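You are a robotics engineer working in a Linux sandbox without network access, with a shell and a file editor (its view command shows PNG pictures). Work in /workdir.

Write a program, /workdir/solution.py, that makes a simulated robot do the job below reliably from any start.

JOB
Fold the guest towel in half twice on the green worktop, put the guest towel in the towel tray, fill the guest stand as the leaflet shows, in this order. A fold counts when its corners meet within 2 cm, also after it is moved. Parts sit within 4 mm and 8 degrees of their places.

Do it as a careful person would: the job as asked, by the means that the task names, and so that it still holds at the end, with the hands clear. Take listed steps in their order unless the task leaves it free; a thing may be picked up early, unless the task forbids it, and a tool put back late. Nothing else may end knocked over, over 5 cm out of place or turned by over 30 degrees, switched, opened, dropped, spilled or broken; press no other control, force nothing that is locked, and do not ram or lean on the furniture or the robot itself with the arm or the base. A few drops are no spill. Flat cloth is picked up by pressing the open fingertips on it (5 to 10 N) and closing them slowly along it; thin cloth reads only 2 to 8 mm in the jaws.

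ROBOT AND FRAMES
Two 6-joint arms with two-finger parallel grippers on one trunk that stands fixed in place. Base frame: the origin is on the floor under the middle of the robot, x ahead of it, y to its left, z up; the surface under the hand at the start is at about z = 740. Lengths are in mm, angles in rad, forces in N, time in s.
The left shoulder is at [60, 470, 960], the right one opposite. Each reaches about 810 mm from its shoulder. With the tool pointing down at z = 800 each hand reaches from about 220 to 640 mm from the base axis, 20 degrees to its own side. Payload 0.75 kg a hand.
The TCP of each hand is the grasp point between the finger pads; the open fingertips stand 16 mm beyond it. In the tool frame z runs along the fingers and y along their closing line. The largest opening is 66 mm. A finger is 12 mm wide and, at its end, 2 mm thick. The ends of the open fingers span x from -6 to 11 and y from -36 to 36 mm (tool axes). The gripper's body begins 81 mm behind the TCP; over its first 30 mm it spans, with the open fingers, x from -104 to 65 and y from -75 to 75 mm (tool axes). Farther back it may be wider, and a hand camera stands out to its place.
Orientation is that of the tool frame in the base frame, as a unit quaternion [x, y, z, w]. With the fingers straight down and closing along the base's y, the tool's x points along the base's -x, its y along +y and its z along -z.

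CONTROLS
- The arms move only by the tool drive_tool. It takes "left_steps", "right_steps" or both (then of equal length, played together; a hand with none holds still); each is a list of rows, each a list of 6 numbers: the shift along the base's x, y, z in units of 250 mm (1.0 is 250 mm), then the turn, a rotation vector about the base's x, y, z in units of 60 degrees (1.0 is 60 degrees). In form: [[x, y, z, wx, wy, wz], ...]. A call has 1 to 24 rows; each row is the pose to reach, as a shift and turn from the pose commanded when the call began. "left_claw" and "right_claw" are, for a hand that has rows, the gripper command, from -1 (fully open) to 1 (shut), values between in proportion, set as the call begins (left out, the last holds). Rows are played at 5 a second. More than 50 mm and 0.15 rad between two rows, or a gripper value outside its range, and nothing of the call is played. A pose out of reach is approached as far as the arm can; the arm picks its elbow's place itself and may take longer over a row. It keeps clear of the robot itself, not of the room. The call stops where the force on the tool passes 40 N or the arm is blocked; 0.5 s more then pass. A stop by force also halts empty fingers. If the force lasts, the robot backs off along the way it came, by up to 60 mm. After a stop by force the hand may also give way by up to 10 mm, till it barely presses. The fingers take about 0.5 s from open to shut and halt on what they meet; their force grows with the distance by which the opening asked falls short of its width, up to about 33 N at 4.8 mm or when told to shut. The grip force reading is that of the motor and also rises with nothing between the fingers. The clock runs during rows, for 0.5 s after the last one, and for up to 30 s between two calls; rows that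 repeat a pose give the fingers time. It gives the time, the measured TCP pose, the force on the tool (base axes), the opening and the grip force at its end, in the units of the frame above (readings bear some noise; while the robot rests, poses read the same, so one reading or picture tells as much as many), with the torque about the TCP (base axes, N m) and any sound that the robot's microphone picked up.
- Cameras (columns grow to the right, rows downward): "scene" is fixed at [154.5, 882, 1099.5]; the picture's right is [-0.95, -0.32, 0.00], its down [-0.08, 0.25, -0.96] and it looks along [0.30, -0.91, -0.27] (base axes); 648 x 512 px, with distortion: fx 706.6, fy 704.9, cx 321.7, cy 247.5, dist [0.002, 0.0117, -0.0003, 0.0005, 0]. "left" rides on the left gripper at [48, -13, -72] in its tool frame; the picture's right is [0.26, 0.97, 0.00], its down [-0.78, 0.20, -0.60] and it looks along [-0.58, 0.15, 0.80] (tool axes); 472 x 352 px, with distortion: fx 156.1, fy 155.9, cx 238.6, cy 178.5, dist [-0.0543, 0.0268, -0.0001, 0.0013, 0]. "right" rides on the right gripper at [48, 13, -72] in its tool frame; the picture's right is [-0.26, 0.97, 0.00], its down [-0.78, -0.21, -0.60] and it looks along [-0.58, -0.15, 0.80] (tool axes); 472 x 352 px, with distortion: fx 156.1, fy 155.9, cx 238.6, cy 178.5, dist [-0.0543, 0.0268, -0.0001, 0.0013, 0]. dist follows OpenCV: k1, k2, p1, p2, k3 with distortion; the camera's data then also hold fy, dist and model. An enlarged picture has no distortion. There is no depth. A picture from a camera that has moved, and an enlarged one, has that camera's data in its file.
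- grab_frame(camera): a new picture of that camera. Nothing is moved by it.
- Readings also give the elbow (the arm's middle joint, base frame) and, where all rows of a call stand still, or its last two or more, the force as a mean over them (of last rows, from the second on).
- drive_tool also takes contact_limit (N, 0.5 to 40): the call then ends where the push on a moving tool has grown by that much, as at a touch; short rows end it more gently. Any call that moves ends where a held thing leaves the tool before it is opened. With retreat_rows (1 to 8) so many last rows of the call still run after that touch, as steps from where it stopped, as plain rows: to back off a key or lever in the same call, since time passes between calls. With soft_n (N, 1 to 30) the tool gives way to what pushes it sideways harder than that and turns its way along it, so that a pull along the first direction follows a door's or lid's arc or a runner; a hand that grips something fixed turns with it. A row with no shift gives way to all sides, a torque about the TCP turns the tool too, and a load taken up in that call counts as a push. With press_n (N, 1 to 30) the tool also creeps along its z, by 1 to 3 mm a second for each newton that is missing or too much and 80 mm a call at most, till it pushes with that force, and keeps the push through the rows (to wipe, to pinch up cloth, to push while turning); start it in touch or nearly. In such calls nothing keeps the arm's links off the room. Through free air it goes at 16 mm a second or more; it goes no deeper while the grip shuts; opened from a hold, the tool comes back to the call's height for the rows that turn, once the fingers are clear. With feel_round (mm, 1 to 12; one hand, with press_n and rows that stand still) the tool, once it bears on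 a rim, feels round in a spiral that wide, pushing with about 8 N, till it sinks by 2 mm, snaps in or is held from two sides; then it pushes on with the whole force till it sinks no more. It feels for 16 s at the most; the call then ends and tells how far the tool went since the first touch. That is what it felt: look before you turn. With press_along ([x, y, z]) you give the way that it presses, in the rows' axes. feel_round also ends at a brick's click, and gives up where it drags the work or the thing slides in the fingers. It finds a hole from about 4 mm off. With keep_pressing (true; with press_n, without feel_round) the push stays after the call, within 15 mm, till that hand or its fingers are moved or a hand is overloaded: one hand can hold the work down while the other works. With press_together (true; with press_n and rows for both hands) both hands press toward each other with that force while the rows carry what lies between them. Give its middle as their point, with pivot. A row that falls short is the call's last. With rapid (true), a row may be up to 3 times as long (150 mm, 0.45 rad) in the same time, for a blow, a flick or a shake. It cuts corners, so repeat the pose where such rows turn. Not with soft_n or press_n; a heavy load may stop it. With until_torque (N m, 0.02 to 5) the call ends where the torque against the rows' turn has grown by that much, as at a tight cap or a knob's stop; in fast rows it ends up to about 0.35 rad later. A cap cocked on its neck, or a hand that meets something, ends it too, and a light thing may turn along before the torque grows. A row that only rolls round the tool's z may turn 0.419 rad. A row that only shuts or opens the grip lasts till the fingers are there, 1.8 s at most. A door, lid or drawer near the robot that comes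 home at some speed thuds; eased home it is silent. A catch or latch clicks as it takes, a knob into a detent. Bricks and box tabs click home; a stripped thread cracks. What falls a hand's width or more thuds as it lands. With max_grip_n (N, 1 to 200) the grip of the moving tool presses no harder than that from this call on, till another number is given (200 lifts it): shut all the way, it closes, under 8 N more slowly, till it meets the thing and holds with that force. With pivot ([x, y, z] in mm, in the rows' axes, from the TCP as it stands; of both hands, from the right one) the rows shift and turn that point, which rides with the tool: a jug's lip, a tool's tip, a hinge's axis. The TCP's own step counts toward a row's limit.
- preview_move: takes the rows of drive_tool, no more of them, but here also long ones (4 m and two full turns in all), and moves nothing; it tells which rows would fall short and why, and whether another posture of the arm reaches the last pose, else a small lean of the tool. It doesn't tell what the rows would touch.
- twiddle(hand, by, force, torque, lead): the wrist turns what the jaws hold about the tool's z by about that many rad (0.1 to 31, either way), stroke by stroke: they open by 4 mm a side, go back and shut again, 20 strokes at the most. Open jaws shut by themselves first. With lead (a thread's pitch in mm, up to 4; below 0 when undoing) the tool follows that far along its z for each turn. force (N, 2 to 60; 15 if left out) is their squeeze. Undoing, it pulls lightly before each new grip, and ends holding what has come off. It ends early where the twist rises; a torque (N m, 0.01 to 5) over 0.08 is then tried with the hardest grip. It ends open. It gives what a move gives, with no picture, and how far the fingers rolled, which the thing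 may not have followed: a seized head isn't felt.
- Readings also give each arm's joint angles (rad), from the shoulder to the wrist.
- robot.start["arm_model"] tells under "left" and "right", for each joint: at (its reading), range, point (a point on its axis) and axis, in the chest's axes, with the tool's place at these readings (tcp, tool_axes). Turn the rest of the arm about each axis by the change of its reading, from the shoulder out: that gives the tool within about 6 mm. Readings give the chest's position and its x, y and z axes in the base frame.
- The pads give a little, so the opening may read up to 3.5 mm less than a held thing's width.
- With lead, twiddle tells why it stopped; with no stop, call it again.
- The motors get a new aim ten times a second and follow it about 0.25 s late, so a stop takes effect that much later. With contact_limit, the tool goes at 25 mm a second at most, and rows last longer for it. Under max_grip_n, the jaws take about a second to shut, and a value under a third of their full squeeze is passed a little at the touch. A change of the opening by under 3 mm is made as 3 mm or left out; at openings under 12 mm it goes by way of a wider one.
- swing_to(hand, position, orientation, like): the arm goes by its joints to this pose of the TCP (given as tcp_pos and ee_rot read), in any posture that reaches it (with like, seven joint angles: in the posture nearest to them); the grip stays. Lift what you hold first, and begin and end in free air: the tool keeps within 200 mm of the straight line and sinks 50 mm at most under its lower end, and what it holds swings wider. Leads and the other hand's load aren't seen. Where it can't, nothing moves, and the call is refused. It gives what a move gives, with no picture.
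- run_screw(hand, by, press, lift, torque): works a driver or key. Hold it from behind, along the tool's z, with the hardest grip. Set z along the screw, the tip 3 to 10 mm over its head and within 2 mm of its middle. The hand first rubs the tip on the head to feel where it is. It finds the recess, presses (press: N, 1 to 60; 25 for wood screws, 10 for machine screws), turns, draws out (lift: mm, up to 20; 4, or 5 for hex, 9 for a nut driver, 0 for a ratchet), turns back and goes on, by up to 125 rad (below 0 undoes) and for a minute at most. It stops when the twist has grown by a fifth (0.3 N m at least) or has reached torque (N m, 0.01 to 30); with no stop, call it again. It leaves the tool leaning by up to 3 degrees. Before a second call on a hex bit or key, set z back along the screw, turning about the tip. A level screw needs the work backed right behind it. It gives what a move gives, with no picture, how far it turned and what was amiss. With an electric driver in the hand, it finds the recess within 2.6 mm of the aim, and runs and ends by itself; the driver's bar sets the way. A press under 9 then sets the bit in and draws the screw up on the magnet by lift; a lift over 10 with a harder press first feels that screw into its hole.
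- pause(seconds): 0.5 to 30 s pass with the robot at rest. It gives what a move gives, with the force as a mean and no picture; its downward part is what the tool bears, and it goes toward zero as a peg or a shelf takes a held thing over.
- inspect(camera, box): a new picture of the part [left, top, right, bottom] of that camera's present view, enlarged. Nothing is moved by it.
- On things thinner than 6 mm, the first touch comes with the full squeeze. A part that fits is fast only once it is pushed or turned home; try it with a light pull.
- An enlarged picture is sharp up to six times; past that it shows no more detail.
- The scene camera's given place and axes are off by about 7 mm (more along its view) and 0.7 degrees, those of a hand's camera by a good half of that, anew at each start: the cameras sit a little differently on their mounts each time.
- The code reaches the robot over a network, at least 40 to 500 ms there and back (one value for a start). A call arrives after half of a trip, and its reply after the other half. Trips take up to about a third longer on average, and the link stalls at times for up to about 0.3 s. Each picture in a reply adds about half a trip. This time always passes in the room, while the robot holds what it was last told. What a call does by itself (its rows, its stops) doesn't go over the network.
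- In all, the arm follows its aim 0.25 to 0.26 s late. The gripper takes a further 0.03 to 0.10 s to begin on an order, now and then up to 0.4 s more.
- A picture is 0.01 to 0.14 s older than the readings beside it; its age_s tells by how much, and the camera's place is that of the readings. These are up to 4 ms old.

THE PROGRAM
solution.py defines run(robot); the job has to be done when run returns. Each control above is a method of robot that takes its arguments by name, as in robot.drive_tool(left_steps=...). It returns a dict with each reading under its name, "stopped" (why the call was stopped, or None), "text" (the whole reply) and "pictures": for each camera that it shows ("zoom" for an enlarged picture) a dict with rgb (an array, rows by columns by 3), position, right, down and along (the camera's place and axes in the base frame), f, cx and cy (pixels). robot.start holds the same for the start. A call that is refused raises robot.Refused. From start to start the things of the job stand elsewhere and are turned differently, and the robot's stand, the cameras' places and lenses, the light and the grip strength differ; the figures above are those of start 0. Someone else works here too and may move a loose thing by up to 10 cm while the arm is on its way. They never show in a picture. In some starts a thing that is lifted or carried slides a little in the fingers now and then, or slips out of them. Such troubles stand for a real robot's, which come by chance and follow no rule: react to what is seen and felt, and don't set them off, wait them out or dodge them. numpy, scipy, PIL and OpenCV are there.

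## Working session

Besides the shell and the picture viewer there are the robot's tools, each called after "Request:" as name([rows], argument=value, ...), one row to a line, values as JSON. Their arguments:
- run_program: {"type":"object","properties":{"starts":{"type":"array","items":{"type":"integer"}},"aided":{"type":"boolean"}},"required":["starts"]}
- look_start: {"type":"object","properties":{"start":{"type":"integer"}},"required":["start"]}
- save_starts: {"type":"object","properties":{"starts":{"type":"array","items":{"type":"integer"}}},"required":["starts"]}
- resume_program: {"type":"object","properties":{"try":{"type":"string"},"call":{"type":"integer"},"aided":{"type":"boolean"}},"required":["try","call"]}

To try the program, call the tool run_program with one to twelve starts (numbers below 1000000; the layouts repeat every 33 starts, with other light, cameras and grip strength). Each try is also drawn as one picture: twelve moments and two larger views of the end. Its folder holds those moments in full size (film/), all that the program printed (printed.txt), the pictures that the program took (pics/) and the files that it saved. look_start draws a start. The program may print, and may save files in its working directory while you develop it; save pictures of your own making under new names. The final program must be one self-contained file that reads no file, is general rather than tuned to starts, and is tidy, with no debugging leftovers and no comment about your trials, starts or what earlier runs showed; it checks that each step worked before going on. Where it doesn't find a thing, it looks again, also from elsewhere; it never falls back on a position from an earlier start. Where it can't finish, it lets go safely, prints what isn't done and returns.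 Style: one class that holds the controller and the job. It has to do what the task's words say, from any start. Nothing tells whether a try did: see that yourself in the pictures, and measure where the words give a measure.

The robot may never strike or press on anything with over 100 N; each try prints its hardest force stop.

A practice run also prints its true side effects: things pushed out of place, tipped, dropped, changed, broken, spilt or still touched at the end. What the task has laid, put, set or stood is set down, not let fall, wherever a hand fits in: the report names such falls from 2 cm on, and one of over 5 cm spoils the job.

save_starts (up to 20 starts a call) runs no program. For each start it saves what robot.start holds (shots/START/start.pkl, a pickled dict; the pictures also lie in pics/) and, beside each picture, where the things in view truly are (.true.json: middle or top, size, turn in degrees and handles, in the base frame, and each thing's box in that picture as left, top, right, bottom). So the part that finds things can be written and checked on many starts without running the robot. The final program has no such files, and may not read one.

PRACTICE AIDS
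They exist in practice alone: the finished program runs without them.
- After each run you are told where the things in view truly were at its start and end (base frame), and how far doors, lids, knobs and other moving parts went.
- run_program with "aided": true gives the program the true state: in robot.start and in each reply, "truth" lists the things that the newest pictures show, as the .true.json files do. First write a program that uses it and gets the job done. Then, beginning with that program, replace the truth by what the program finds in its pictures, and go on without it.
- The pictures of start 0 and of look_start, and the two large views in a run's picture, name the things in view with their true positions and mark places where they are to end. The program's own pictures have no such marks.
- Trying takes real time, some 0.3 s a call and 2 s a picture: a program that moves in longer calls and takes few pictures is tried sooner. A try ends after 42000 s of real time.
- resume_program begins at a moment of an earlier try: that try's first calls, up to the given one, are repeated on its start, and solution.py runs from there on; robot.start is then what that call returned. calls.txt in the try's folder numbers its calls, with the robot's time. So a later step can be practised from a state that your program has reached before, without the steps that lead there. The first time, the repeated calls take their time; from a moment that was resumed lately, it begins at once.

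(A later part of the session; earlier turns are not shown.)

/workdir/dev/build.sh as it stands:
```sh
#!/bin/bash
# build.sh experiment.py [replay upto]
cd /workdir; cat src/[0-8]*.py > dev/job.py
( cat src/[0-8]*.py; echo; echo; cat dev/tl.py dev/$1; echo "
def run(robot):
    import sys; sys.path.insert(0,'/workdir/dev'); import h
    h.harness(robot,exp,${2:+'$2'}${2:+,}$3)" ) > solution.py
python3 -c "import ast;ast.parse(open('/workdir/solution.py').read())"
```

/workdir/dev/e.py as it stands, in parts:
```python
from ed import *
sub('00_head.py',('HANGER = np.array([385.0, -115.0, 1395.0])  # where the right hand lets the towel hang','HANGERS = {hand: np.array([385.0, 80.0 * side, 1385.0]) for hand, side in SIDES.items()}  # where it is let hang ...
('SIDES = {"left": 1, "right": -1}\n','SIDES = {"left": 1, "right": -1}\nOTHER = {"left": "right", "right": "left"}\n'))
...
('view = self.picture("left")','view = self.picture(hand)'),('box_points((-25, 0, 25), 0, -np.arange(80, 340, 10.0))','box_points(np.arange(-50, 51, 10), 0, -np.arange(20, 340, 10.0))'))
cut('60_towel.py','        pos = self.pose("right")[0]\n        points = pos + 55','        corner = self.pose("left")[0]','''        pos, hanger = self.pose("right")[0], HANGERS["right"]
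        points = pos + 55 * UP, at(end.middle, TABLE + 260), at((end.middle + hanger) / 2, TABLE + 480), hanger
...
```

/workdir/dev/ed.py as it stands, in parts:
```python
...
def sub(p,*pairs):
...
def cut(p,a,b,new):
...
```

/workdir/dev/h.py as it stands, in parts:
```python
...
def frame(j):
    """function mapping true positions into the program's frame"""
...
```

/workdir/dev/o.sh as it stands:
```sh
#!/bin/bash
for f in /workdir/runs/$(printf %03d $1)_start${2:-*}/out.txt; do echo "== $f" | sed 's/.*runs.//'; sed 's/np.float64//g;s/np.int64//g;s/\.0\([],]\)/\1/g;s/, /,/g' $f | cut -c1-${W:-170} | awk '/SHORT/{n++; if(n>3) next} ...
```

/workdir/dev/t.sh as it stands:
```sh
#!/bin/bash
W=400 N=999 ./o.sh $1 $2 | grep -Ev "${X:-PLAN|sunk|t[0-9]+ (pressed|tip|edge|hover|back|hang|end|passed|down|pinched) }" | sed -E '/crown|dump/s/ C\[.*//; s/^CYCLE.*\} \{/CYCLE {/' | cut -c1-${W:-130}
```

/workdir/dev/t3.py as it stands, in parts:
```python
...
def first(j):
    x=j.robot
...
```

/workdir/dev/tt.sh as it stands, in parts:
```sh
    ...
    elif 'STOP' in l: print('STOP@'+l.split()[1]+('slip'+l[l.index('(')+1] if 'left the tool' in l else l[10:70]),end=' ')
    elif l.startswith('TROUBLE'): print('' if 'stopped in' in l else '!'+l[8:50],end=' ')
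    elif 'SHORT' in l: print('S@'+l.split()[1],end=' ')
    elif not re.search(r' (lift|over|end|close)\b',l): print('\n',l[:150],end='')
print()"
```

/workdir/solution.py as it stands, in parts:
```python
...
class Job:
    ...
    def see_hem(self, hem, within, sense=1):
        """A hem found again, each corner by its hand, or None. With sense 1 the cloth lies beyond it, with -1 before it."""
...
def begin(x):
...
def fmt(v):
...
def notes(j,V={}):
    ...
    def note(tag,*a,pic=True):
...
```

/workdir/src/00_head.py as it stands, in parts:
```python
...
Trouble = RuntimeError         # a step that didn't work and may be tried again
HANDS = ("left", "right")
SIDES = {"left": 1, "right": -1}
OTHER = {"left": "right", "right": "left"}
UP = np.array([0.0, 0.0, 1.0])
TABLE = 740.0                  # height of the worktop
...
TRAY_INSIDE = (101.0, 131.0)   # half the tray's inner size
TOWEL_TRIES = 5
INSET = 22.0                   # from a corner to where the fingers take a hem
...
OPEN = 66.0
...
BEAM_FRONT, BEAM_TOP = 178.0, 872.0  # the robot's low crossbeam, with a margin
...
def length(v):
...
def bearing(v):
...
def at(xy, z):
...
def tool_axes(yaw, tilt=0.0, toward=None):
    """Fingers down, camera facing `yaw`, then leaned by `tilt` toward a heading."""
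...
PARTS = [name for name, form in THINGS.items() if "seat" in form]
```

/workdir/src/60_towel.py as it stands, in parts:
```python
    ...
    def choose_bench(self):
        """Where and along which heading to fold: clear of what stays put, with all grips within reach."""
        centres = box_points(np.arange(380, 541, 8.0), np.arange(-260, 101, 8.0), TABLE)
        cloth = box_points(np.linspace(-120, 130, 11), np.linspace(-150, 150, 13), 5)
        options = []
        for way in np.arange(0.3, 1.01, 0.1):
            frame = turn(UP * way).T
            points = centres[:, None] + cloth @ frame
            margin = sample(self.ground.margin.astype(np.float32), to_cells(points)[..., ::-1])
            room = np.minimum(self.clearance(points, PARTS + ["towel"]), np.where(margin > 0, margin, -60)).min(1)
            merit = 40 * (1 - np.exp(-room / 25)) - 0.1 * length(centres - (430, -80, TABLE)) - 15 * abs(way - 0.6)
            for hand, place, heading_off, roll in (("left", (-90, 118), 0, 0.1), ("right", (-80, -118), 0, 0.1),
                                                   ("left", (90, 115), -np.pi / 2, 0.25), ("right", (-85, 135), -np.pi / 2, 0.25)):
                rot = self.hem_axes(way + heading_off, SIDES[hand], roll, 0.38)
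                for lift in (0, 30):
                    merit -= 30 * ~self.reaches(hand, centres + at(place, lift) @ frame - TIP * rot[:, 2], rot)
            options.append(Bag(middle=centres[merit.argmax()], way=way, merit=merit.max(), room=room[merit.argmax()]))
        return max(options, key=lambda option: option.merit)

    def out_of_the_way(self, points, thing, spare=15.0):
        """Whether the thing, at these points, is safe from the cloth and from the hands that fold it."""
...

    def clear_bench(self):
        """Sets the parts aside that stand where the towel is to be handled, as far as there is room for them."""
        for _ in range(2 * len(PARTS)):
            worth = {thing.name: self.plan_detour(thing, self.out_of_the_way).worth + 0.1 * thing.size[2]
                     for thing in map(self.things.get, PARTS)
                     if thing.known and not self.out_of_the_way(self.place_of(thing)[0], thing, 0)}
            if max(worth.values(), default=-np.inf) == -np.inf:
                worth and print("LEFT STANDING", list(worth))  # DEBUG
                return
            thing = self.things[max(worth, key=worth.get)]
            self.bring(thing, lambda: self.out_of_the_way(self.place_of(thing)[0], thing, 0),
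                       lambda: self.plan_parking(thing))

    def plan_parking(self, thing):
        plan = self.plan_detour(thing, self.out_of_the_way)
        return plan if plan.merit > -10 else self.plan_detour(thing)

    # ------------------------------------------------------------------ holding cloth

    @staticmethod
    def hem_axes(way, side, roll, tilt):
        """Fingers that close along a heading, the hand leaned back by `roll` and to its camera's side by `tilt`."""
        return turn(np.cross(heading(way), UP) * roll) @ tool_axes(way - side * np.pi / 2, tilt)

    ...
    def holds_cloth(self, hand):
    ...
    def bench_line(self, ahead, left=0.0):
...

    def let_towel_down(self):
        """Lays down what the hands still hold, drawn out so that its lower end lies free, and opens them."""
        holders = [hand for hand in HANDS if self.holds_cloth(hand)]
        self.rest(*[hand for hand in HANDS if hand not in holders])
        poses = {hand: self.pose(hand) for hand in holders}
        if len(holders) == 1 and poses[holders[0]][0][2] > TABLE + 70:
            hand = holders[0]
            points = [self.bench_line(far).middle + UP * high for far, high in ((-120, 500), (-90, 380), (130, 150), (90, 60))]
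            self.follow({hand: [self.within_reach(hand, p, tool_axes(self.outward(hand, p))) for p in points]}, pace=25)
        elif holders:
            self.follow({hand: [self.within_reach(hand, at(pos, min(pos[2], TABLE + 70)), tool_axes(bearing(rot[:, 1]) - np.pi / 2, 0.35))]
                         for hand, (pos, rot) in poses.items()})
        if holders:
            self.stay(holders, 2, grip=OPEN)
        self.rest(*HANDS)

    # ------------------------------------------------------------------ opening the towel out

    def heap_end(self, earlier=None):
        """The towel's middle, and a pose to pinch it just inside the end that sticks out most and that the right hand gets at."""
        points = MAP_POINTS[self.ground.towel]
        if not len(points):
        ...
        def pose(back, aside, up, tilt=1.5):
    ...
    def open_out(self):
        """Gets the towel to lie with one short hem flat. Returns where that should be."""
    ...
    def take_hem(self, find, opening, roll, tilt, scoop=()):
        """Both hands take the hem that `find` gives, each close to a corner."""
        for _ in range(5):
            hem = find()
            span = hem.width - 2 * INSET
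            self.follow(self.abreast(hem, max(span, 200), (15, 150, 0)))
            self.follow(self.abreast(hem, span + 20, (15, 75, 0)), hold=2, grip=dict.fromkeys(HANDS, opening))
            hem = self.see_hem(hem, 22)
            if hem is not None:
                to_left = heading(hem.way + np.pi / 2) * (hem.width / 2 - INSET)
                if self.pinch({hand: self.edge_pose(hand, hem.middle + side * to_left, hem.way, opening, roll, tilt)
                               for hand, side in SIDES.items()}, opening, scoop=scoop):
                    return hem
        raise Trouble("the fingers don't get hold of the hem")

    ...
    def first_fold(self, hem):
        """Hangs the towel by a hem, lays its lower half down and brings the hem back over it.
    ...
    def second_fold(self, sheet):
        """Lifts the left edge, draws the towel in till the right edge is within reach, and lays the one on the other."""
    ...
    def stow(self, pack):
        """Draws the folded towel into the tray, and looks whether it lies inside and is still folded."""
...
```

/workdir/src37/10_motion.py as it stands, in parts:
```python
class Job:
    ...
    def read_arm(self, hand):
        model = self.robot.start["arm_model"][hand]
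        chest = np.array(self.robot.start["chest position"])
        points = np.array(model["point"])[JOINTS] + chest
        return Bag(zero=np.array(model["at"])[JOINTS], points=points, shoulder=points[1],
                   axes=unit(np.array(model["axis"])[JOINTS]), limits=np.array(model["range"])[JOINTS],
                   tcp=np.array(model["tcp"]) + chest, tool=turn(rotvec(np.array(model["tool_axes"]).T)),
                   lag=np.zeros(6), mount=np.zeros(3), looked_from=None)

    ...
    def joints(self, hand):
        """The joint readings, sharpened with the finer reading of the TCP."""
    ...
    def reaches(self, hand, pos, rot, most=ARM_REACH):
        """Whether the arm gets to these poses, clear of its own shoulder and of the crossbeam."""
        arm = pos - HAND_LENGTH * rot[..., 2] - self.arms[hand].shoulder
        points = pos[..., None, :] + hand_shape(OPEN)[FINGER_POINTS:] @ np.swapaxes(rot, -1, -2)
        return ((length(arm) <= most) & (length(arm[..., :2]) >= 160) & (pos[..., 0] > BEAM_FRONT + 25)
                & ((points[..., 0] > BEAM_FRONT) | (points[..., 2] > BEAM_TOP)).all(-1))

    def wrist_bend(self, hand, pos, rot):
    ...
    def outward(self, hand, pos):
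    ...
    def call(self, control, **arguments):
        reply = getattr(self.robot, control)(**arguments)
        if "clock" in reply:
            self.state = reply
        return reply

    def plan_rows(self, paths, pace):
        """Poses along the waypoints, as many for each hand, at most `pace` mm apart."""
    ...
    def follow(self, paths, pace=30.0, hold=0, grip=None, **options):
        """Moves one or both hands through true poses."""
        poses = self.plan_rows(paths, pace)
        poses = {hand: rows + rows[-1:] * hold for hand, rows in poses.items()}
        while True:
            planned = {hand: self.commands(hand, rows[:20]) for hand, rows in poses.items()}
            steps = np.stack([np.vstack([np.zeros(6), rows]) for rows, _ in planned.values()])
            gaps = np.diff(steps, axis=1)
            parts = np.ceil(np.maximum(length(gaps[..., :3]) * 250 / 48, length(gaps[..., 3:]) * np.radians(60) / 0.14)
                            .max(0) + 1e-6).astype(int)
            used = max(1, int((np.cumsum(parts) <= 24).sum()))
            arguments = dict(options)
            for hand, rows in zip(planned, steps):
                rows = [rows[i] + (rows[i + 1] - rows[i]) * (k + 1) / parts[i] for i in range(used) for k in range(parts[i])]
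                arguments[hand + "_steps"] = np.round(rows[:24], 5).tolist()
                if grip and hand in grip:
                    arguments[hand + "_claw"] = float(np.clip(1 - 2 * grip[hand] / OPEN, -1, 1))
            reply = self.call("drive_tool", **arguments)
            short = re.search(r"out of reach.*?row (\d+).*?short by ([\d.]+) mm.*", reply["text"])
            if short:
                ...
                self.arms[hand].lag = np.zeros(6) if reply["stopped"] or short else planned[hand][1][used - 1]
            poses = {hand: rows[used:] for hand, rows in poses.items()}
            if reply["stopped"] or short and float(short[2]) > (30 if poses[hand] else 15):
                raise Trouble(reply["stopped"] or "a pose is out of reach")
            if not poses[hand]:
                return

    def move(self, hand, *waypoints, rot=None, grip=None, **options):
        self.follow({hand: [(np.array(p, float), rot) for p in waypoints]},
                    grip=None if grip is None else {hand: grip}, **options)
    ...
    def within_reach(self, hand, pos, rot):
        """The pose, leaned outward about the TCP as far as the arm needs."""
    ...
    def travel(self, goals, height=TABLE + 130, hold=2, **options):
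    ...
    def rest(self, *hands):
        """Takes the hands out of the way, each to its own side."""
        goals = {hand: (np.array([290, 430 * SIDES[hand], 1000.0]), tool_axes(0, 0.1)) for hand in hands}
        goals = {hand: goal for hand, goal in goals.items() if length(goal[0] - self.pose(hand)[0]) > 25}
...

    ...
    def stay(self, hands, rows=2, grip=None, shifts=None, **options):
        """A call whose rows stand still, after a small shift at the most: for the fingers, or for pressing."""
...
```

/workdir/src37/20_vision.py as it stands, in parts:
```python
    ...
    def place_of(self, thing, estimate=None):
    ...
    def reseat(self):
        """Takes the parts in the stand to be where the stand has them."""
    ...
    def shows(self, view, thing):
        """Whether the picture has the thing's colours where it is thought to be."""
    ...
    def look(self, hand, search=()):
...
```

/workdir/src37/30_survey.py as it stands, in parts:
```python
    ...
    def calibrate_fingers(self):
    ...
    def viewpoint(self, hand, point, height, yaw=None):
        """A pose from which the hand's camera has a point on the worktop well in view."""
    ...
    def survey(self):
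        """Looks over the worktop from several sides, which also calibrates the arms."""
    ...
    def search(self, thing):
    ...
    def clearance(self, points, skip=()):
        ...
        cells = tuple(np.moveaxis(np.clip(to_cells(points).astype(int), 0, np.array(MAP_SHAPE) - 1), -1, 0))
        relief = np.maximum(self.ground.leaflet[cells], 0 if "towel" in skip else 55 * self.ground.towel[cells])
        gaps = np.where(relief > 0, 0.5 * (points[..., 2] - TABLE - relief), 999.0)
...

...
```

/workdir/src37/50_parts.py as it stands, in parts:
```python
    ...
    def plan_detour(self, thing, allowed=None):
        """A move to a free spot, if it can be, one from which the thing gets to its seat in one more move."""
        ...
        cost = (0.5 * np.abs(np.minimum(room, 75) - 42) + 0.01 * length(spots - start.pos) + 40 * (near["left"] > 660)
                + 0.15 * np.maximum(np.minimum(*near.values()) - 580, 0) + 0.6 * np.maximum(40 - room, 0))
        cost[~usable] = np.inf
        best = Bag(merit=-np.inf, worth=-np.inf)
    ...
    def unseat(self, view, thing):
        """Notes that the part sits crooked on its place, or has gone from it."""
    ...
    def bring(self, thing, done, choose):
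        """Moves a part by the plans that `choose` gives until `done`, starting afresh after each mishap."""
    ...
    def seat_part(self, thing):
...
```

```bash
cd /workdir/dev; cat > ../src/70_job.py <<'E'

    # ------------------------------------------------------------------ the job

    def get_ready(self):
        self.calibrate_fingers()
        self.survey()

    def do_towel(self):
        """Opens the towel out, however it lies, folds it twice and lays it in the tray."""
        self.search(self.things["tray"])
        self.bench = self.choose_bench()
        self.clear_bench()
        print("CYCLE {}", fmt(self.bench))  # DEBUG
        self.stow(self.second_fold(self.first_fold(self.open_out())))

    def fill_stand(self):
        """Seats the parts in the leaflet's order, then looks whether they are all still there."""
        parts = [self.things[name] for name in PARTS]
        for thing in parts:
            self.seat_part(thing)
        stand = self.place_of(self.things["stand"])[0]
        hand = "left" if stand[1] > 0 else "right"
        doubtful = [thing for thing in parts if all(other.seat[0] != thing.name for other in parts)]
        self.rest(OTHER[hand])
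        for height, yaw in ((200, 0), (160, 0.7), (160, -0.7)):
            self.travel({hand: self.viewpoint(hand, stand, height, self.outward(hand, stand) + yaw)}, grip={hand: OPEN})
            view = self.look(hand, ["stand"])
            self.reseat()
            doubtful = [thing for thing in doubtful if thing.name not in view.seen and not self.shows(view, thing)]
            print("FINAL", len(self.robot.log), [thing.name for thing in doubtful])  # DEBUG
            if not doubtful:
                return self.rest(*HANDS)
        for thing in doubtful:
            self.unseat(view, thing)
        raise Trouble(f"the {doubtful[0].name} isn't in its place")

    def free_hands(self):
        """Sets down whatever the hands hold, and takes them out of the way."""
        for held in list(self.held.values()):
            self.bring(held.thing, lambda: True, lambda: self.plan_detour(held.thing))
        self.let_towel_down()
        self.rest(*HANDS)

    def persist(self, step, tries):
        """Whether a step could be done. After each mishap it starts over, with free hands and a fresh look round."""
        for attempt in range(tries):
            try:
                if attempt:
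                    self.free_hands()
                    self.survey()
                step()
                return True
            except Trouble as trouble:
                print("Mishap:", trouble)
        return False

    def run(self):
        steps = [(self.get_ready, 3, "finding the things"),
                 (self.do_towel, TOWEL_TRIES, "folding the towel and putting it in the tray"),
                 (self.fill_stand, 3, "filling the stand")]
        while steps and self.persist(*steps[0][:2]):
            steps.pop(0)
        if steps:
            self.persist(self.free_hands, 3)
        print("Not done: " + "; ".join(name for _, _, name in steps) if steps else "The job is done.")
E
cat > ../src/90_run.py <<'E'


def run(robot):
    Job(robot).run()
E
python3 - <<'E'
from ed import *
sub('70_job.py',('''                print("Mishap:", trouble)
''','''                print("TROUBLE", len(self.robot.log), end=" ")  # DEBUG
                print("Mishap:", trouble)
'''))
sub('10_motion.py',('''        reply = getattr(self.robot, control)(**arguments)
''','''        try:
            reply = getattr(self.robot, control)(**arguments)
        except self.robot.Refused as refusal:
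            raise Trouble(f"{control} was refused: {refusal}") from refusal
'''),
("mount=np.zeros(3), looked_from=None)","mount=np.zeros(3), looked_from=None, unreached=[])"),
('''        return ((length(arm) <= most) & (length(arm[..., :2]) >= 160) & (pos[..., 0] > BEAM_FRONT + 25)
                & ((points[..., 0] > BEAM_FRONT) | (points[..., 2] > BEAM_TOP)).all(-1))
''','''        able = (length(arm) <= most) & (length(arm[..., :2]) >= 160) & (pos[..., 0] > BEAM_FRONT + 25)
        for failed_pos, failed_rot in self.arms[hand].unreached:
            able &= (length(pos - failed_pos) > 25) | (np.abs(rot - failed_rot).max((-1, -2)) > 0.3)
        return able & ((points[..., 0] > BEAM_FRONT) | (points[..., 2] > BEAM_TOP)).all(-1)
'''),
('''            poses = {hand: rows[used:] for hand, rows in poses.items()}
            if reply["stopped"] or short and float(short[2]) > (30 if poses[hand] else 15):
                raise Trouble(reply["stopped"] or "a pose is out of reach")
''','''            poses = {hand: rows[used:] for hand, rows in poses.items()}
            if reply["stopped"]:
                raise Trouble(reply["stopped"])
            if short and float(short[2]) > (30 if poses[hand] else 15):
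                if len(paths) == 1:
                    self.arms[hand].unreached.append(self.pose(hand))
                raise Trouble("a pose is out of reach")
'''),
('''        """Takes the hands out of the way, each to its own side."""
''','''        """Takes the hands out of the way, each to its own side. A wrist that has flipped over is swung back first."""
        for hand in hands:
            if self.joints(hand)[4] < 0:
                pos, rot = self.pose(hand)
                self.follow({hand: [self.within_reach(hand, at(pos, max(pos[2], TABLE + 250)), rot)]})
                self.call("swing_to", hand=hand, position=[300, 400 * SIDES[hand], 1080], orientation=[0, 1, 0, 0],
                          like=[0.2, -0.4, 0, 2.0, 0, 1.4, 0.2])
                self.arms[hand].lag = np.zeros(6)
'''))
sub('30_survey.py',("55 * self.ground.towel","35 * self.ground.towel"))
sub('50_parts.py',("+ 0.6 * np.maximum(40 - room, 0))","+ 0.6 * np.maximum(40 - room, 0)\n                + 0.4 * np.maximum(300 - spots[..., 0], 0))"))
cut('60_towel.py','    def clear_bench','    # ------------------------------------------------------------------ holding cloth','''    def clear_bench(self):
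        """Sets the parts aside that stand where the towel is to be handled, as far as there is room for them."""
        def parked(thing):
            return thing.moves >= 3 or self.out_of_the_way(self.place_of(thing)[0], thing, 0)

        for _ in range(2 * len(PARTS)):
            worth = {thing.name: self.plan_parking(thing).worth + 0.1 * thing.size[2]
                     for thing in map(self.things.get, PARTS) if thing.known and not parked(thing)}
            if max(worth.values(), default=-np.inf) == -np.inf:
                worth and print("LEFT STANDING", list(worth))  # DEBUG
                return
            thing = self.things[max(worth, key=worth.get)]
            self.bring(thing, lambda: parked(thing), lambda: self.plan_parking(thing))

    def plan_parking(self, thing):
        """A move out of the way or, failing that, to a spot from which the other hand can take over."""
        plan = self.plan_detour(thing, self.out_of_the_way)
        if plan.merit < -10:
            plan = self.plan_detour(thing)
            plan.worth -= 30
        return plan

''')
cut('60_towel.py','    def let_towel_down','    # ------------------------------------------------------------------ opening the towel out','''    def let_towel_down(self):
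        """Lays down the cloth that the hands still hold, drawn out so that its lower end lies free, and opens them."""
        holders = [hand for hand in HANDS if self.bench and self.holds_cloth(hand)]
        if not holders:
            return
        self.rest(*[hand for hand in HANDS if hand not in holders])
        paths = {}
        for hand in holders:
            pos, rot = self.pose(hand)
            if len(holders) == 1 and pos[2] > TABLE + 70:
                points = [self.bench_line(far).middle + UP * high for far, high in ((-120, 500), (-90, 380), (100, 150), (70, 50))]
                paths[hand] = [self.within_reach(hand, point, tool_axes(self.outward(hand, point))) for point in points]
            else:
                lowered = at(pos, min(pos[2], TABLE + 70))
                paths[hand] = [self.within_reach(hand, lowered, tool_axes(bearing(rot[:, 1]) - np.pi / 2, 0.35))]
        try:
            self.follow(paths, pace=25)
        finally:
            self.stay(holders, 2, grip=OPEN)

''')
sub('60_towel.py',("hem = self.see_hem(hem, 22)","hem = self.see_hem(hem, 32)"),
('''            for hand, place, heading_off, roll in''','''            merit -= 0.3 * np.maximum(length((centres + (78, 30, 0) @ frame - self.arms["left"].shoulder)[:, :2]) - 665, 0)
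            for hand, place, heading_off, roll in'''),("-np.pi / 2, 0.25), (\"right\", (-85, 135), -np.pi / 2, 0.25))","-np.pi / 2, 0.2), (\"right\", (-85, 135), -np.pi / 2, 0.2))"))
sub('00_head.py',("TOWEL_TRIES = 5","TOWEL_TRIES = 6"))
E
cat > j1.py <<'E'
def exp(x):
    import h as H
    j=Job(x); x.job=j; notes(j); ready=j.get_ready; fill=j.fill_stand
    def get_ready(): ready(); j.F=H.frame(j) if 'truth' in x.start else None
    j.get_ready=get_ready; j.run()
E
cat > w4.py <<'E'
def exp(x):
    j=begin(x); notes(j); j.persist(j.do_towel,4); j.rest(*HANDS)
E
cat > final.sh <<'E'
#!/bin/bash
cd /workdir; cat src/[0-9]*.py | grep -v '# DEBUG$' > solution.py; python3 -c "import ast;ast.parse(open('/workdir/solution.py').read())"; grep -n 'note(\|debug\|fitted\|robot.log' solution.py
E
chmod +x final.sh; sed -i 's/^\(        held.debug = .*\)$/\1  # DEBUG/; s/^\(        view.fitted = found\)$/\1  # DEBUG/' ../src/20_vision.py; ./final.sh; ./build.sh w4.py;  python3 lay.py | cut -c1-110
```

```text
0 {mid=[444,-164,740] way=0.7 mer=5.9 roo=29} purL13 redL11 soaL12 tumL13 potL11 2s
1 {mid=[452,-140,740] way=0.8 mer=9.2 roo=22} redL14 tumL14 bluL12 yelL12 purL11 tumL12 soaL8 3s
2 {mid=[500,-52,740] way=0.6 mer=29 roo=61} purL14 redL12 soaL11 tumL12 1s
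3 {mid=[436,-116,740] way=0.6 mer=29 roo=46} purL13 bluL12 tumL13 potL11 soaR13* 2s
4 {mid=[468,-76,740] way=0.6 mer=29 roo=44} redL12 yelL12 cotL13 soaL13 tumL12 2s
5 {mid=[436,-108,740] way=0.6 mer=31 roo=48} redL14 bluL12 cotL13 tumL11 soaR5 soaL9 2s
6 {mid=[420,-92,740] way=0.4 mer=22 roo=28} redL12 cotL12 soaL13 potL8 1s
7 {mid=[460,-92,740] way=0.6 mer=28 roo=38} tumL14 redL13 purL13 bluL10 cotL11 tumL12 soaR7* 3s
8 {mid=[468,-76,740] way=0.6 mer=32 roo=54} yelL13 redL12 potL13 soaL11 tumL10 2s
9 {mid=[468,28,740] way=0.6 mer=24 roo=54} purL12 cotL11 potL11 soaL9 1s
10 {mid=[500,-100,740] way=0.9 mer=8.4 roo=22} tumL14 bluL13 redL11 yelL10 purL12 tumL11 soaR12* 3s
11 {mid=[436,-132,740] way=0.6 mer=22 roo=40} bluL12 yelL12 cotL13 tumL13 potR13 soaL11 3s
12 {mid=[476,-76,740] way=0.6 mer=28 roo=44} bluL12 redL12 cotL11 soaL12 potL12 2s
13 {mid=[508,-44,740] way=0.6 mer=27 roo=60} yelL12 tumL10 soaL9 1s
14 {mid=[484,-44,740] way=0.6 mer=25 roo=40} yelL13 bluL14 soaL12 potL12 1s
15 {mid=[428,-68,740] way=0.5 mer=34 roo=62} bluL11 soaL11 tumL11 1s
16 {mid=[436,-36,740] way=0.5 mer=24 roo=34} tumL13 purL12 soaL13 tumL12 potL11 2s
17 {mid=[468,-84,740] way=0.6 mer=27 roo=38} yelL14 purL13 bluL14 tumL12 soaL7 2s
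18 {mid=[436,-84,740] way=0.6 mer=-41 roo=-17} tumL13 redL12 purL13 cotL12 potR12* soaR13* tumR13* 7s
19 {mid=[444,-164,740] way=0.7 mer=7.2 roo=32} tumL14 redL12 soaL12 potR13 tumL10 2s
20 {mid=[468,-92,740] way=0.6 mer=24 roo=34} bluL13 cotL13 tumL11 potL13 soaL9 redR11* 4s
21 {mid=[484,-92,740] way=0.9 mer=16 roo=27} redL13 bluL13 tumL12 potL12 soaL9 2s
22 {mid=[484,-20,740] way=0.9 mer=17 roo=33} purL13 bluL12 potL13 soaL9 1s
23 {mid=[460,-84,740] way=0.6 mer=33 roo=60} bluL11 redL12 soaL11 tumL13 1s
24 {mid=[476,-76,740] way=0.6 mer=28 roo=41} bluL13 purL13 yelL13 redL10 cotL12 tumL13 3s
25 {mid=[468,-76,740] way=0.6 mer=34 roo=70} bluL12 tumL12 soaL9 1s
26 {mid=[500,-52,740] way=0.6 mer=29 roo=64} yelL14 purL13 soaL11 potL11 tumL10 2s
27 {mid=[444,-76,740] way=0.6 mer=31 roo=43} bluL13 redL12 potL12 soaL8 1s
28 {mid=[460,-108,740] way=0.9 mer=17 roo=26} redL12 cotL12 tumR13 potL12 soaR6* 3s
29 {mid=[452,-100,740] way=0.6 mer=26 roo=34} yelL12 purL11 tumL12 potL11 soaL9 2s
30 {mid=[428,-76,740] way=0.4 mer=25 roo=31} tumL13 yelL13 redL11 potL12 2s
31 {mid=[468,-36,740] way=0.6 mer=32 roo=70} bluL14 tumL13 redL12 soaL12 1s
32 {mid=[492,-76,740] way=0.8 mer=18 roo=28} yelL13 tumL13 cotL11 potL12 tumL12 soaL9 bluR11* 6s
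```

```bash
cd /workdir/dev; python3 - <<'E'
from ed import *
sub('10_motion.py',('''        poses = self.plan_rows(paths, pace)
        poses = {hand: rows + rows[-1:] * hold for hand, rows in poses.items()}
''','''        paths = self.plan_rows(paths, pace)
        poses = {hand: rows + rows[-1:] * hold for hand, rows in paths.items()}
'''),("unreached.append(self.pose(hand))","unreached.append(paths[hand][-1])"))
sub('00_head.py',("TOWEL_TRIES = 6","TOWEL_TRIES = 3"))
E
./build.sh j1.py
```

```text
(no output)
```

Request:
run_program(starts=[38,40,41,33,43,51], aided=true)

```text
start 38: the program ran to its end; ended at 1055 s after 788 calls; force stops 0; side effects: gs lid is still touched; picture: runs/052_start38/film.png
truly, at the start (base frame, mm): guest towel middle [458.0, -178.0, 764.0], its own corners [[368.0, -191.0, 743.0], [467.0, -240.0, 743.0], [602.0, -215.0, 743.0], [380.0, -167.0, 794.0]], 23% lying open; green worktop top [555.0, -94.0, 740.0], turned -84.0 degrees; towel tray top [523.0, -459.0, 744.0], turned -55.0 degrees; cotton pot middle [398.0, 41.0, 761.0], turned 109.0 degrees; guest tumbler middle [277.0, 421.0, 776.0], turned 98.0 degrees; wrapped guest soap middle [533.0, -17.0, 754.0], turned -92.0 degrees; blue miniature middle [342.0, -67.0, 777.0], turned -170.0 degrees; yellow miniature middle [371.0, 402.0, 777.0], turned -159.0 degrees; red miniature middle [515.0, 85.0, 777.0], turned 106.0 degrees; purple miniature middle [319.0, 307.0, 777.0], turned 33.0 degrees; pot lid middle [273.0, 217.0, 747.0], turned -136.0 degrees; tumbler cover middle [245.0, -91.0, 747.0], turned 31.0 degrees; guest stand middle [458.0, 242.0, 751.0], turned -84.0 degrees; leaflet middle [696.0, 179.0, 873.0], turned -85.0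 degrees
truly, at the end (base frame, mm): guest towel middle [520.0, -451.0, 756.0], its own corners [[488.0, -561.0, 751.0], [483.0, -563.0, 757.0], [477.0, -554.0, 764.0], [474.0, -554.0, 747.0]], 27% lying open; towel tray top [523.0, -459.0, 744.0], turned -55.0 degrees; cotton pot middle [444.0, 168.0, 769.0], turned 98.0 degrees; guest tumbler middle [430.0, 305.0, 784.0], turned 52.0 degrees; wrapped guest soap middle [438.0, 234.0, 762.0], turned -84.0 degrees; blue miniature middle [495.0, 323.0, 785.0], turned -125.0 degrees; yellow miniature middle [500.0, 271.0, 785.0], turned -10.0 degrees; red miniature middle [506.0, 220.0, 785.0], turned -151.0 degrees; purple miniature middle [511.0, 167.0, 785.0], turned 100.0 degrees; pot lid middle [336.0, 233.0, 856.0], turned -46.0 degrees; tumbler cover middle [431.0, 305.0, 817.0], turned 113.0 degrees; guest stand middle [464.0, 241.0, 751.0], turned -84.0 degrees; towel tray middle [523.0, -459.0, 752.0], turned -55.0 degrees; leaflet middle [696.0, 179.0, 873.0], turned -85.0 degrees

start 40: the program ran to its end; ended at 1298 s after 929 calls; force stops 0; side effects: none; picture: runs/052_start40/film.png
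truly, at the start (base frame, mm): guest towel middle [533.0, -177.0, 765.0], its own corners [[442.0, -166.0, 743.0], [518.0, -240.0, 743.0], [657.0, -255.0, 743.0], [459.0, -149.0, 796.0]], 23% lying open; towel tray top [421.0, -571.0, 744.0], turned -116.0 degrees; cotton pot middle [498.0, 203.0, 761.0], turned -177.0 degrees; guest tumbler middle [390.0, 152.0, 776.0], turned 24.0 degrees; wrapped guest soap middle [563.0, -65.0, 754.0], turned -69.0 degrees; blue miniature middle [556.0, -5.0, 777.0], turned 51.0 degrees; yellow miniature middle [560.0, 393.0, 777.0], turned -89.0 degrees; red miniature middle [367.0, -85.0, 777.0], turned -34.0 degrees; purple miniature middle [490.0, 86.0, 777.0], turned 91.0 degrees; pot lid middle [392.0, 340.0, 747.0], turned -6.0 degrees; tumbler cover middle [452.0, -21.0, 747.0], turned 133.0 degrees; guest stand middle [610.0, 188.0, 751.0], turned -94.0 degrees
truly, at the end (base frame, mm): guest towel middle [417.0, -562.0, 755.0], its own corners [[301.0, -581.0, 753.0], [301.0, -583.0, 759.0], [310.0, -565.0, 765.0], [301.0, -580.0, 747.0]], 27% lying open; green worktop top [644.0, -161.0, 740.0], turned -94.0 degrees; towel tray top [421.0, -571.0, 744.0], turned -116.0 degrees; cotton pot middle [576.0, 118.0, 769.0], turned 145.0 degrees; guest tumbler middle [584.0, 257.0, 784.0], turned 45.0 degrees; wrapped guest soap middle [581.0, 186.0, 762.0], turned -93.0 degrees; blue miniature middle [651.0, 264.0, 785.0], turned 78.0 degrees; yellow miniature middle [649.0, 212.0, 785.0], turned -23.0 degrees; red miniature middle [646.0, 160.0, 785.0], turned -12.0 degrees; purple miniature middle [643.0, 108.0, 785.0], turned 148.0 degrees; pot lid middle [576.0, 118.0, 787.0], turned -6.0 degrees; tumbler cover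 middle [585.0, 258.0, 817.0], turned 163.0 degrees; towel tray middle [421.0, -571.0, 752.0], turned -116.0 degrees

start 41: the program ran to its end; ended at 753 s after 532 calls; force stops 0; side effects: none; picture: runs/052_start41/film.png
truly, at the start (base frame, mm): guest towel middle [443.0, -131.0, 764.0], its own corners [[339.0, -139.0, 743.0], [441.0, -192.0, 743.0], [568.0, -202.0, 743.0], [374.0, -122.0, 797.0]], 22% lying open; green worktop top [598.0, -60.0, 740.0], turned -87.0 degrees; cotton pot middle [397.0, 297.0, 761.0], turned 131.0 degrees; guest tumbler middle [388.0, 490.0, 776.0], turned -28.0 degrees; wrapped guest soap middle [467.0, 122.0, 754.0], turned 132.0 degrees; blue miniature middle [520.0, 450.0, 777.0], turned -23.0 degrees; yellow miniature middle [305.0, 82.0, 777.0], turned 78.0 degrees; red miniature middle [559.0, 44.0, 777.0], turned -119.0 degrees; purple miniature middle [277.0, 353.0, 777.0], turned -3.0 degrees; pot lid middle [334.0, 4.0, 747.0], turned -116.0 degrees; tumbler cover middle [431.0, 27.0, 747.0], turned -162.0 degrees; guest stand middle [518.0, 281.0, 751.0], turned -87.0 degrees; leaflet middle [727.0, 266.0, 873.0], turned -90.0 degrees
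truly, at the end (base frame, mm): guest towel middle [519.0, -30.0, 752.0], its own corners [[461.0, 21.0, 743.0], [439.0, -209.0, 743.0], [567.0, -151.0, 750.0], [449.0, 79.0, 754.0]], 51% lying open; green worktop top [598.0, -60.0, 740.0], turned -87.0 degrees; towel tray top [578.0, -452.0, 744.0], turned -87.0 degrees; cotton pot middle [397.0, 297.0, 761.0], turned 131.0 degrees; guest tumbler middle [388.0, 490.0, 776.0], turned -28.0 degrees; wrapped guest soap middle [373.0, 397.0, 754.0], turned 93.0 degrees; blue miniature middle [520.0, 450.0, 777.0], turned -23.0 degrees; yellow miniature middle [390.0, 220.0, 777.0], turned 99.0 degrees; red miniature middle [325.0, 269.0, 777.0], turned -70.0 degrees; purple miniature middle [277.0, 353.0, 777.0], turned -3.0 degrees; pot lid middle [500.0, 527.0, 747.0], turned -72.0 degrees; guest stand middle [518.0, 281.0, 751.0], turned -87.0 degrees; towel tray middle [578.0, -452.0, 752.0], turned -87.0 degrees

start 33: the program ran to its end; ended at 608 s after 404 calls; force stops 0; side effects: none; picture: runs/052_start33/film.png
truly, at the start (base frame, mm): guest towel middle [406.0, -287.0, 763.0], its own corners [[317.0, -277.0, 743.0], [398.0, -348.0, 743.0], [534.0, -352.0, 743.0], [334.0, -262.0, 794.0]], 23% lying open; green worktop top [523.0, -185.0, 740.0], turned -95.0 degrees; towel tray top [449.0, -515.0, 744.0], turned -78.0 degrees; cotton pot middle [439.0, 362.0, 761.0], turned 60.0 degrees; guest tumbler middle [310.0, 209.0, 776.0], turned -147.0 degrees; wrapped guest soap middle [461.0, 6.0, 754.0], turned -21.0 degrees; blue miniature middle [390.0, 217.0, 777.0], turned 98.0 degrees; yellow miniature middle [547.0, 297.0, 777.0], turned 77.0 degrees; red miniature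 middle [405.0, -116.0, 777.0], turned 121.0 degrees; purple miniature middle [345.0, -40.0, 777.0], turned -80.0 degrees; pot lid middle [336.0, 31.0, 747.0], turned -104.0 degrees; tumbler cover middle [291.0, -111.0, 747.0], turned -107.0 degrees; guest stand middle [492.0, 164.0, 751.0], turned -95.0 degrees
truly, at the end (base frame, mm): guest towel middle [364.0, 71.0, 765.0], its own corners [[406.0, 117.0, 760.0], [329.0, 125.0, 760.0], [421.0, 170.0, 790.0], [321.0, 20.0, 743.0]], 23% lying open; green worktop top [523.0, -185.0, 740.0], turned -95.0 degrees; towel tray top [449.0, -515.0, 744.0], turned -78.0 degrees; cotton pot middle [439.0, 362.0, 761.0], turned 60.0 degrees; guest tumbler middle [310.0, 209.0, 776.0], turned -147.0 degrees; wrapped guest soap middle [550.0, 376.0, 754.0], turned 86.0 degrees; blue miniature middle [390.0, 217.0, 777.0], turned 98.0 degrees; yellow miniature middle [547.0, 297.0, 777.0], turned 77.0 degrees; red miniature middle [616.0, 313.0, 777.0], turned 114.0 degrees; purple miniature middle [341.0, 281.0, 777.0], turned -52.0 degrees; pot lid middle [359.0, 392.0, 747.0], turned -61.0 degrees; tumbler cover middle [293.0, 456.0, 747.0], turned -100.0 degrees; towel tray middle [449.0, -515.0, 752.0], turned -78.0 degrees; guest stand middle [492.0, 164.0, 751.0], turned -95.0 degrees

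start 43: the program ran to its end; ended at 936 s after 723 calls; force stops 0; side effects: none; picture: runs/052_start43/film.png
truly, at the start (base frame, mm): guest towel middle [476.0, -231.0, 763.0], its own corners [[387.0, -217.0, 743.0], [466.0, -293.0, 743.0], [593.0, -313.0, 743.0], [403.0, -239.0, 799.0]], 23% lying open; green worktop top [648.0, -191.0, 740.0], turned -94.0 degrees; cotton pot middle [376.0, 237.0, 761.0], turned 20.0 degrees; guest tumbler middle [479.0, 166.0, 776.0], turned -140.0 degrees; wrapped guest soap middle [558.0, -121.0, 754.0], turned 82.0 degrees; blue miniature middle [358.0, 120.0, 777.0], turned -158.0 degrees; yellow miniature middle [570.0, -18.0, 777.0], turned 8.0 degrees; red miniature middle [411.0, 66.0, 777.0], turned 4.0 degrees; purple miniature middle [358.0, 66.0, 777.0], turned 132.0 degrees; pot lid middle [624.0, 338.0, 747.0], turned 63.0 degrees; tumbler cover middle [450.0, -87.0, 747.0], turned -161.0 degrees; guest stand middle [613.0, 158.0, 751.0], turned -94.0 degrees
truly, at the end (base frame, mm): guest towel middle [467.0, -10.0, 751.0], its own corners [[438.0, -112.0, 762.0], [437.0, -121.0, 743.0], [443.0, -129.0, 748.0], [442.0, -125.0, 756.0]], 27% lying open; green worktop top [648.0, -191.0, 740.0], turned -94.0 degrees; cotton pot middle [376.0, 237.0, 761.0], turned 20.0 degrees; guest tumbler middle [502.0, 298.0, 776.0], turned -125.0 degrees; wrapped guest soap middle [409.0, -388.0, 754.0], turned 86.0 degrees; blue miniature middle [455.0, 234.0, 777.0], turned -116.0 degrees; yellow miniature middle [549.0, 363.0, 777.0], turned -17.0 degrees; red miniature middle [422.0, 299.0, 777.0], turned -19.0 degrees; purple miniature middle [358.0, 313.0, 777.0], turned 147.0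 degrees; pot lid middle [624.0, 338.0, 747.0], turned 63.0 degrees; tumbler cover middle [453.0, 378.0, 747.0], turned -165.0 degrees; guest stand middle [613.0, 158.0, 751.0], turned -94.0 degrees; leaflet middle [796.0, 61.0, 873.0], turned -95.0 degrees

start 51: the program ran to its end; ended at 861 s after 590 calls; force stops 0; side effects: none; picture: runs/052_start51/film.png
truly, at the start (base frame, mm): guest towel middle [505.0, -383.0, 763.0], its own corners [[414.0, -363.0, 743.0], [517.0, -442.0, 762.0], [642.0, -469.0, 756.0], [414.0, -387.0, 763.0]], 25% lying open; green worktop top [597.0, -287.0, 740.0], turned -91.0 degrees; towel tray top [435.0, -548.0, 744.0], turned -91.0 degrees; cotton pot middle [407.0, -106.0, 761.0], turned -113.0 degrees; guest tumbler middle [384.0, 33.0, 776.0], turned -74.0 degrees; wrapped guest soap middle [584.0, -112.0, 754.0], turned 93.0 degrees; blue miniature middle [523.0, 246.0, 777.0], turned 123.0 degrees; yellow miniature middle [285.0, 278.0, 777.0], turned -123.0 degrees; red miniature middle [332.0, -107.0, 777.0], turned -37.0 degrees; purple miniature middle [395.0, -37.0, 777.0], turned 57.0 degrees; pot lid middle [592.0, -274.0, 747.0], turned 130.0 degrees; tumbler cover middle [329.0, -253.0, 747.0], turned -75.0 degrees; folded red pyjama top middle [456.0, 790.0, 771.0], turned -89.0 degrees; folded green pyjama top middle [459.0, 794.0, 750.0], turned -92.0 degrees; towel tray middle [435.0, -548.0, 752.0], turned -91.0 degrees
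truly, at the end (base frame, mm): guest towel middle [427.0, -91.0, 758.0], its own corners [[355.0, -218.0, 749.0], [409.0, -99.0, 743.0], [470.0, -67.0, 774.0], [474.0, 8.0, 743.0]], 35% lying open; green worktop top [597.0, -287.0, 740.0], turned -91.0 degrees; towel tray top [435.0, -548.0, 744.0], turned -91.0 degrees; cotton pot middle [474.0, 300.0, 761.0], turned -123.0 degrees; guest tumbler middle [342.0, 220.0, 776.0], turned -62.0 degrees; wrapped guest soap middle [490.0, -723.0, 754.0], turned 90.0 degrees; blue miniature middle [523.0, 246.0, 777.0], turned 123.0 degrees; yellow miniature middle [285.0, 278.0, 777.0], turned -123.0 degrees; red miniature middle [423.0, 236.0, 777.0], turned -62.0 degrees; purple miniature middle [360.0, 299.0, 777.0], turned 62.0 degrees; pot lid middle [312.0, -372.0, 747.0], turned 120.0 degrees; tumbler cover middle [280.0, 144.0, 747.0], turned -101.0 degrees; towel tray middle [435.0, -548.0, 752.0], turned -91.0 degrees
```

```bash
cd /workdir/dev; ./tt.sh 52 | cut -c1-250 | head -70; python3 fs.py 52
```

```text
052_start33
  381x 374 455x 440x 423 cr@220 [336, 198] dump@240 !240 Mishap: the towel's hem doesn't lie fl 
  340 429 cr@313 [] cr@316 [] cr@319 [443] !319 Mishap: no second corner is to be had 
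  342 473x 457x !402 Mishap: the towel slipped out 
 Not done: folding the towel and putting it in the tray; filling the stand
052_start38
 Trying again: the soap has been moved
  424 cr@165 [] cr@168 [] cr@171 [] !171 Mishap: no second corner is to be had 
  333 438 cr@247 [350, 190] dump@267 sh@304 [207,310] e16 sh@337 [211,145] e15 S@339 S@340 S@341 sh@359 [211,144] e15 st@386 [203,148] e16 
    put True [ 0.3 -0.1  0. ]
    put False [0.6 0.3 0. ]
    put True [0.6 1.1 0. ]
    put True [-0.4 -1.4  0. ]
    put True [-1.2 -1.   0. ]
    put True [ 0.9 -1.5  0. ]
    put True [ 2.3 -1.2  0. ]
    put True [ 1.  -1.3  0. ]
 Trying again: the pot lid doesn't go into its place
 Trying again: the pot lid doesn't go into its place
 Trying again: the pot lid doesn't go into its place
 Trying again: the pot lid doesn't go into its place
 Trying again: the pot lid doesn't go into its place
 Trying again: the pot lid doesn't go into its place
 Trying again: the pot lid doesn't go into its place
 Trying again: the pot lid doesn't go into its place
 Trying again: the pot lid doesn't go into its place
 Trying again: the pot lid doesn't go into its place
 Trying again: the pot lid doesn't go into its place
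 Trying again: the pot lid doesn't go into its place!668 Mishap: the pot lid doesn't get to its 
 Trying again: the pot lid doesn't go into its place
 Trying again: the pot lid doesn't go into its place
 Trying again: the pot lid doesn't go into its place
 Trying again: the pot lid doesn't go into its place
 Trying again: the pot lid doesn't go into its place
 Trying again: the pot lid doesn't go into its place
 Trying again: the pot lid doesn't go into its place
 Trying again: the pot lid doesn't go into its place
 Trying again: the pot lid doesn't go into its place
 Trying again: the pot lid doesn't go into its place
 Trying again: the pot lid doesn't go into its place
 Trying again: the pot lid doesn't go into its place!692 Mishap: the pot lid doesn't get to its 
 Trying again: the pot lid doesn't go into its place
 Trying again: the pot lid doesn't go into its place
 Trying again: the pot lid doesn't go into its place
 Trying again: the pot lid doesn't go into its place
 Trying again: the pot lid doesn't go into its place
 Trying again: the pot lid doesn't go into its place
 Trying again: the pot lid doesn't go into its place
 Trying again: the pot lid doesn't go into its place
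 Trying again: the pot lid doesn't go into its place
 Trying again: the pot lid doesn't go into its place
 Trying again: the pot lid doesn't go into its place
 Trying again: the pot lid doesn't go into its place!716 Mishap: the pot lid doesn't get to its 
 Trying again: the pot lid doesn't go into its place
 Trying again: the pot lid doesn't go into its place
 Trying again: the pot lid doesn't go into its place
 Trying again: the pot lid doesn't go into its place
 Trying again: the pot lid doesn't go into its place
 Trying again: the pot lid doesn't go into its place
 Trying again: the pot lid doesn't go into its place
 Trying again: the pot lid doesn't go into its place
 Trying again: the pot lid doesn't go into its place
 Trying again: the pot lid doesn't go into its place
 Trying again: the pot lid doesn't go into its place
 Trying again: the pot lid doesn't go into its place!740 Mishap: the pot lid doesn't get to its 
 Trying again: the pot lid doesn't go into its place
 Trying again: the pot lid doesn't go into its place
 Trying again: the pot lid doesn't go into its place
 Trying again: the pot lid doesn't go into its place
52_38:304 [207,310] L[-2,-15,7] R[12,-11,7] | sh:337 [211,145] [[4,-10],[1,-6],[5,5]] z19 | sh:359 [211,144] [[4,-10],[1,-6],[5,5]] z19 | st:386 [203,148] [[14,8],[13,2],[2,3]] z17
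52_40:396 [196,284] L[2,-14,6] R[4,-5,8] | sh:429 [203,143] [[4,-2],[6,-3],[7,18]] z19 | sh:593 [205,143] [[4,-2],[5,-2],[6,19]] z19 | st:621 [201,145] [[1,1],[3,1],[-17,2]] z18
52_43:320 [204,297] L[-3,-12,3] R[0,-9,5] | sh:353 [207,145] [[0,-10],[1,-6],[7,6]] z19 | sh:569 [216,155] [[1,-10],[1,-6],[7,6]] z19
52_51:279 [201,302] L[-3,-15,6] R[2,-10,6] | sh:313 [215,140] [[0,-8],[16,-5],[20,6]] z20
fold1 [[-1.6, -13.9, 5.5], [4.4, -8.7, 6.5]] [[2.0, 1.3, 1.5], [4.7, 2.4, 1.1]]
fold2 [[2.2, -7.4, 5.4], [4.5, -4.8, 12.6], [8.0, 9.4, 19.1]] [[1.7, 3.3, 0.5], [5.1, 1.6, 0.5], [5.0, 5.8, 0.3]]
```

```bash
cd /workdir/dev; cat t.sh; sed -i "s/(lift|over|end|close)/(lift|over|end|close|put)/; s/'!'+l\[8:50\]/'!'+l[8:70].replace('Mishap: ','')/" tt.sh; ./tt.sh 52 | grep -v "pot lid doesn't go" | cut -c1-420 | tail -n +11 | head -50; grep -A14 'PLAN.*pot lid' ../runs/052_start38/out.txt | head -16
```

```text
#!/bin/bash
W=400 N=999 ./o.sh $1 $2 | grep -Ev "${X:-PLAN|sunk|t[0-9]+ (pressed|tip|edge|hover|back|hang|end|passed|down|pinched) }" | sed -E '/crown|dump/s/ C\[.*//; s/^CYCLE.*\} \{/CYCLE {/' | cut -c1-${W:-130}
 Not done: filling the stand
052_start40
 LEFT STANDING ['soap']
  399 cr@157 [] cr@160 [] cr@163 [] !163 no second corner is to be had S@165 
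 LEFT STANDING ['soap']
  277 419 cr@240 [] cr@243 [] cr@246 [] !246 no second corner is to be had 
 LEFT STANDING ['soap']
  288 471x 442 cr@339 [235, 375] dump@359 sh@396 [196,284] e14 sh@429 [203,143] e20 S@431 S@432 missed@574 sh@593 [205,143] e21 st@621 [201,145] e20 
 Trying again: the pot lid has turned in the fingers
 FINAL 928 []
 The job is done.
052_start41
  397 cr@151 [] cr@154 [] cr@157 [] !157 no second corner is to be had 
  383 464x 421 cr@242 [374, 476] 440 cr@279 [224] dump@299 !330 the lower corners don't lie flat 
  311 447x 432 cr@417 [347] 365 387x 355 445 cr@510 [233, 347] dump@530 !530 the towel's hem doesn't lie flat 
 Not done: folding the towel and putting it in the tray; filling the stand
052_start43
  397 cr@191 [385] 443 cr@228 [340] 447 cr@263 [183, 341] dump@284 sh@320 [204,297] e12 sh@353 [207,145] e17 S@355 S@356 S@357 missed@519 sh@569 [216,155] e17 !569 the towel's corners don't meet !604 a pose is out of reach !637 a pose is out of reach !668 a pose is out of reach !697 a pose is out of reach !723 a pose is out of reach 
 Not done: folding the towel and putting it in the tray; filling the stand
052_start51
  440 cr@187 [358] 452 cr@222 [205, 357] dump@241 sh@279 [201,302] e15 sh@313 [215,140] e24 !313 the towel's corners don't meet 
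  189 167 294 441 cr@428 [349] 357 434x 423 cr@499 [] cr@502 [] cr@505 [] !505 no second corner is to be had 
  292 436 cr@578 [478] cr@581 [477] cr@584 [] !584 no second corner is to be had 
 Not done: folding the towel and putting it in the tray; filling the stand
PLAN 836.3 pot lid left 13.3 0.33 cotton pot
   sunk 9.1
   sunk 8.2
   sunk 8.0
   sunk 7.7
   sunk 7.5
   sunk 7.4
   sunk 7.2
Trying again: the pot lid doesn't go into its place
PLAN 912.0 pot lid left 13.6 0.33 None
Trying again: the pot lid doesn't go into its place
PLAN 914.3 pot lid left 13.6 0.33 None
Trying again: the pot lid doesn't go into its place
PLAN 916.2 pot lid left 13.6 0.33 None
Trying again: the pot lid doesn't go into its place
PLAN 918.0 pot lid left 13.6 0.33 None
```

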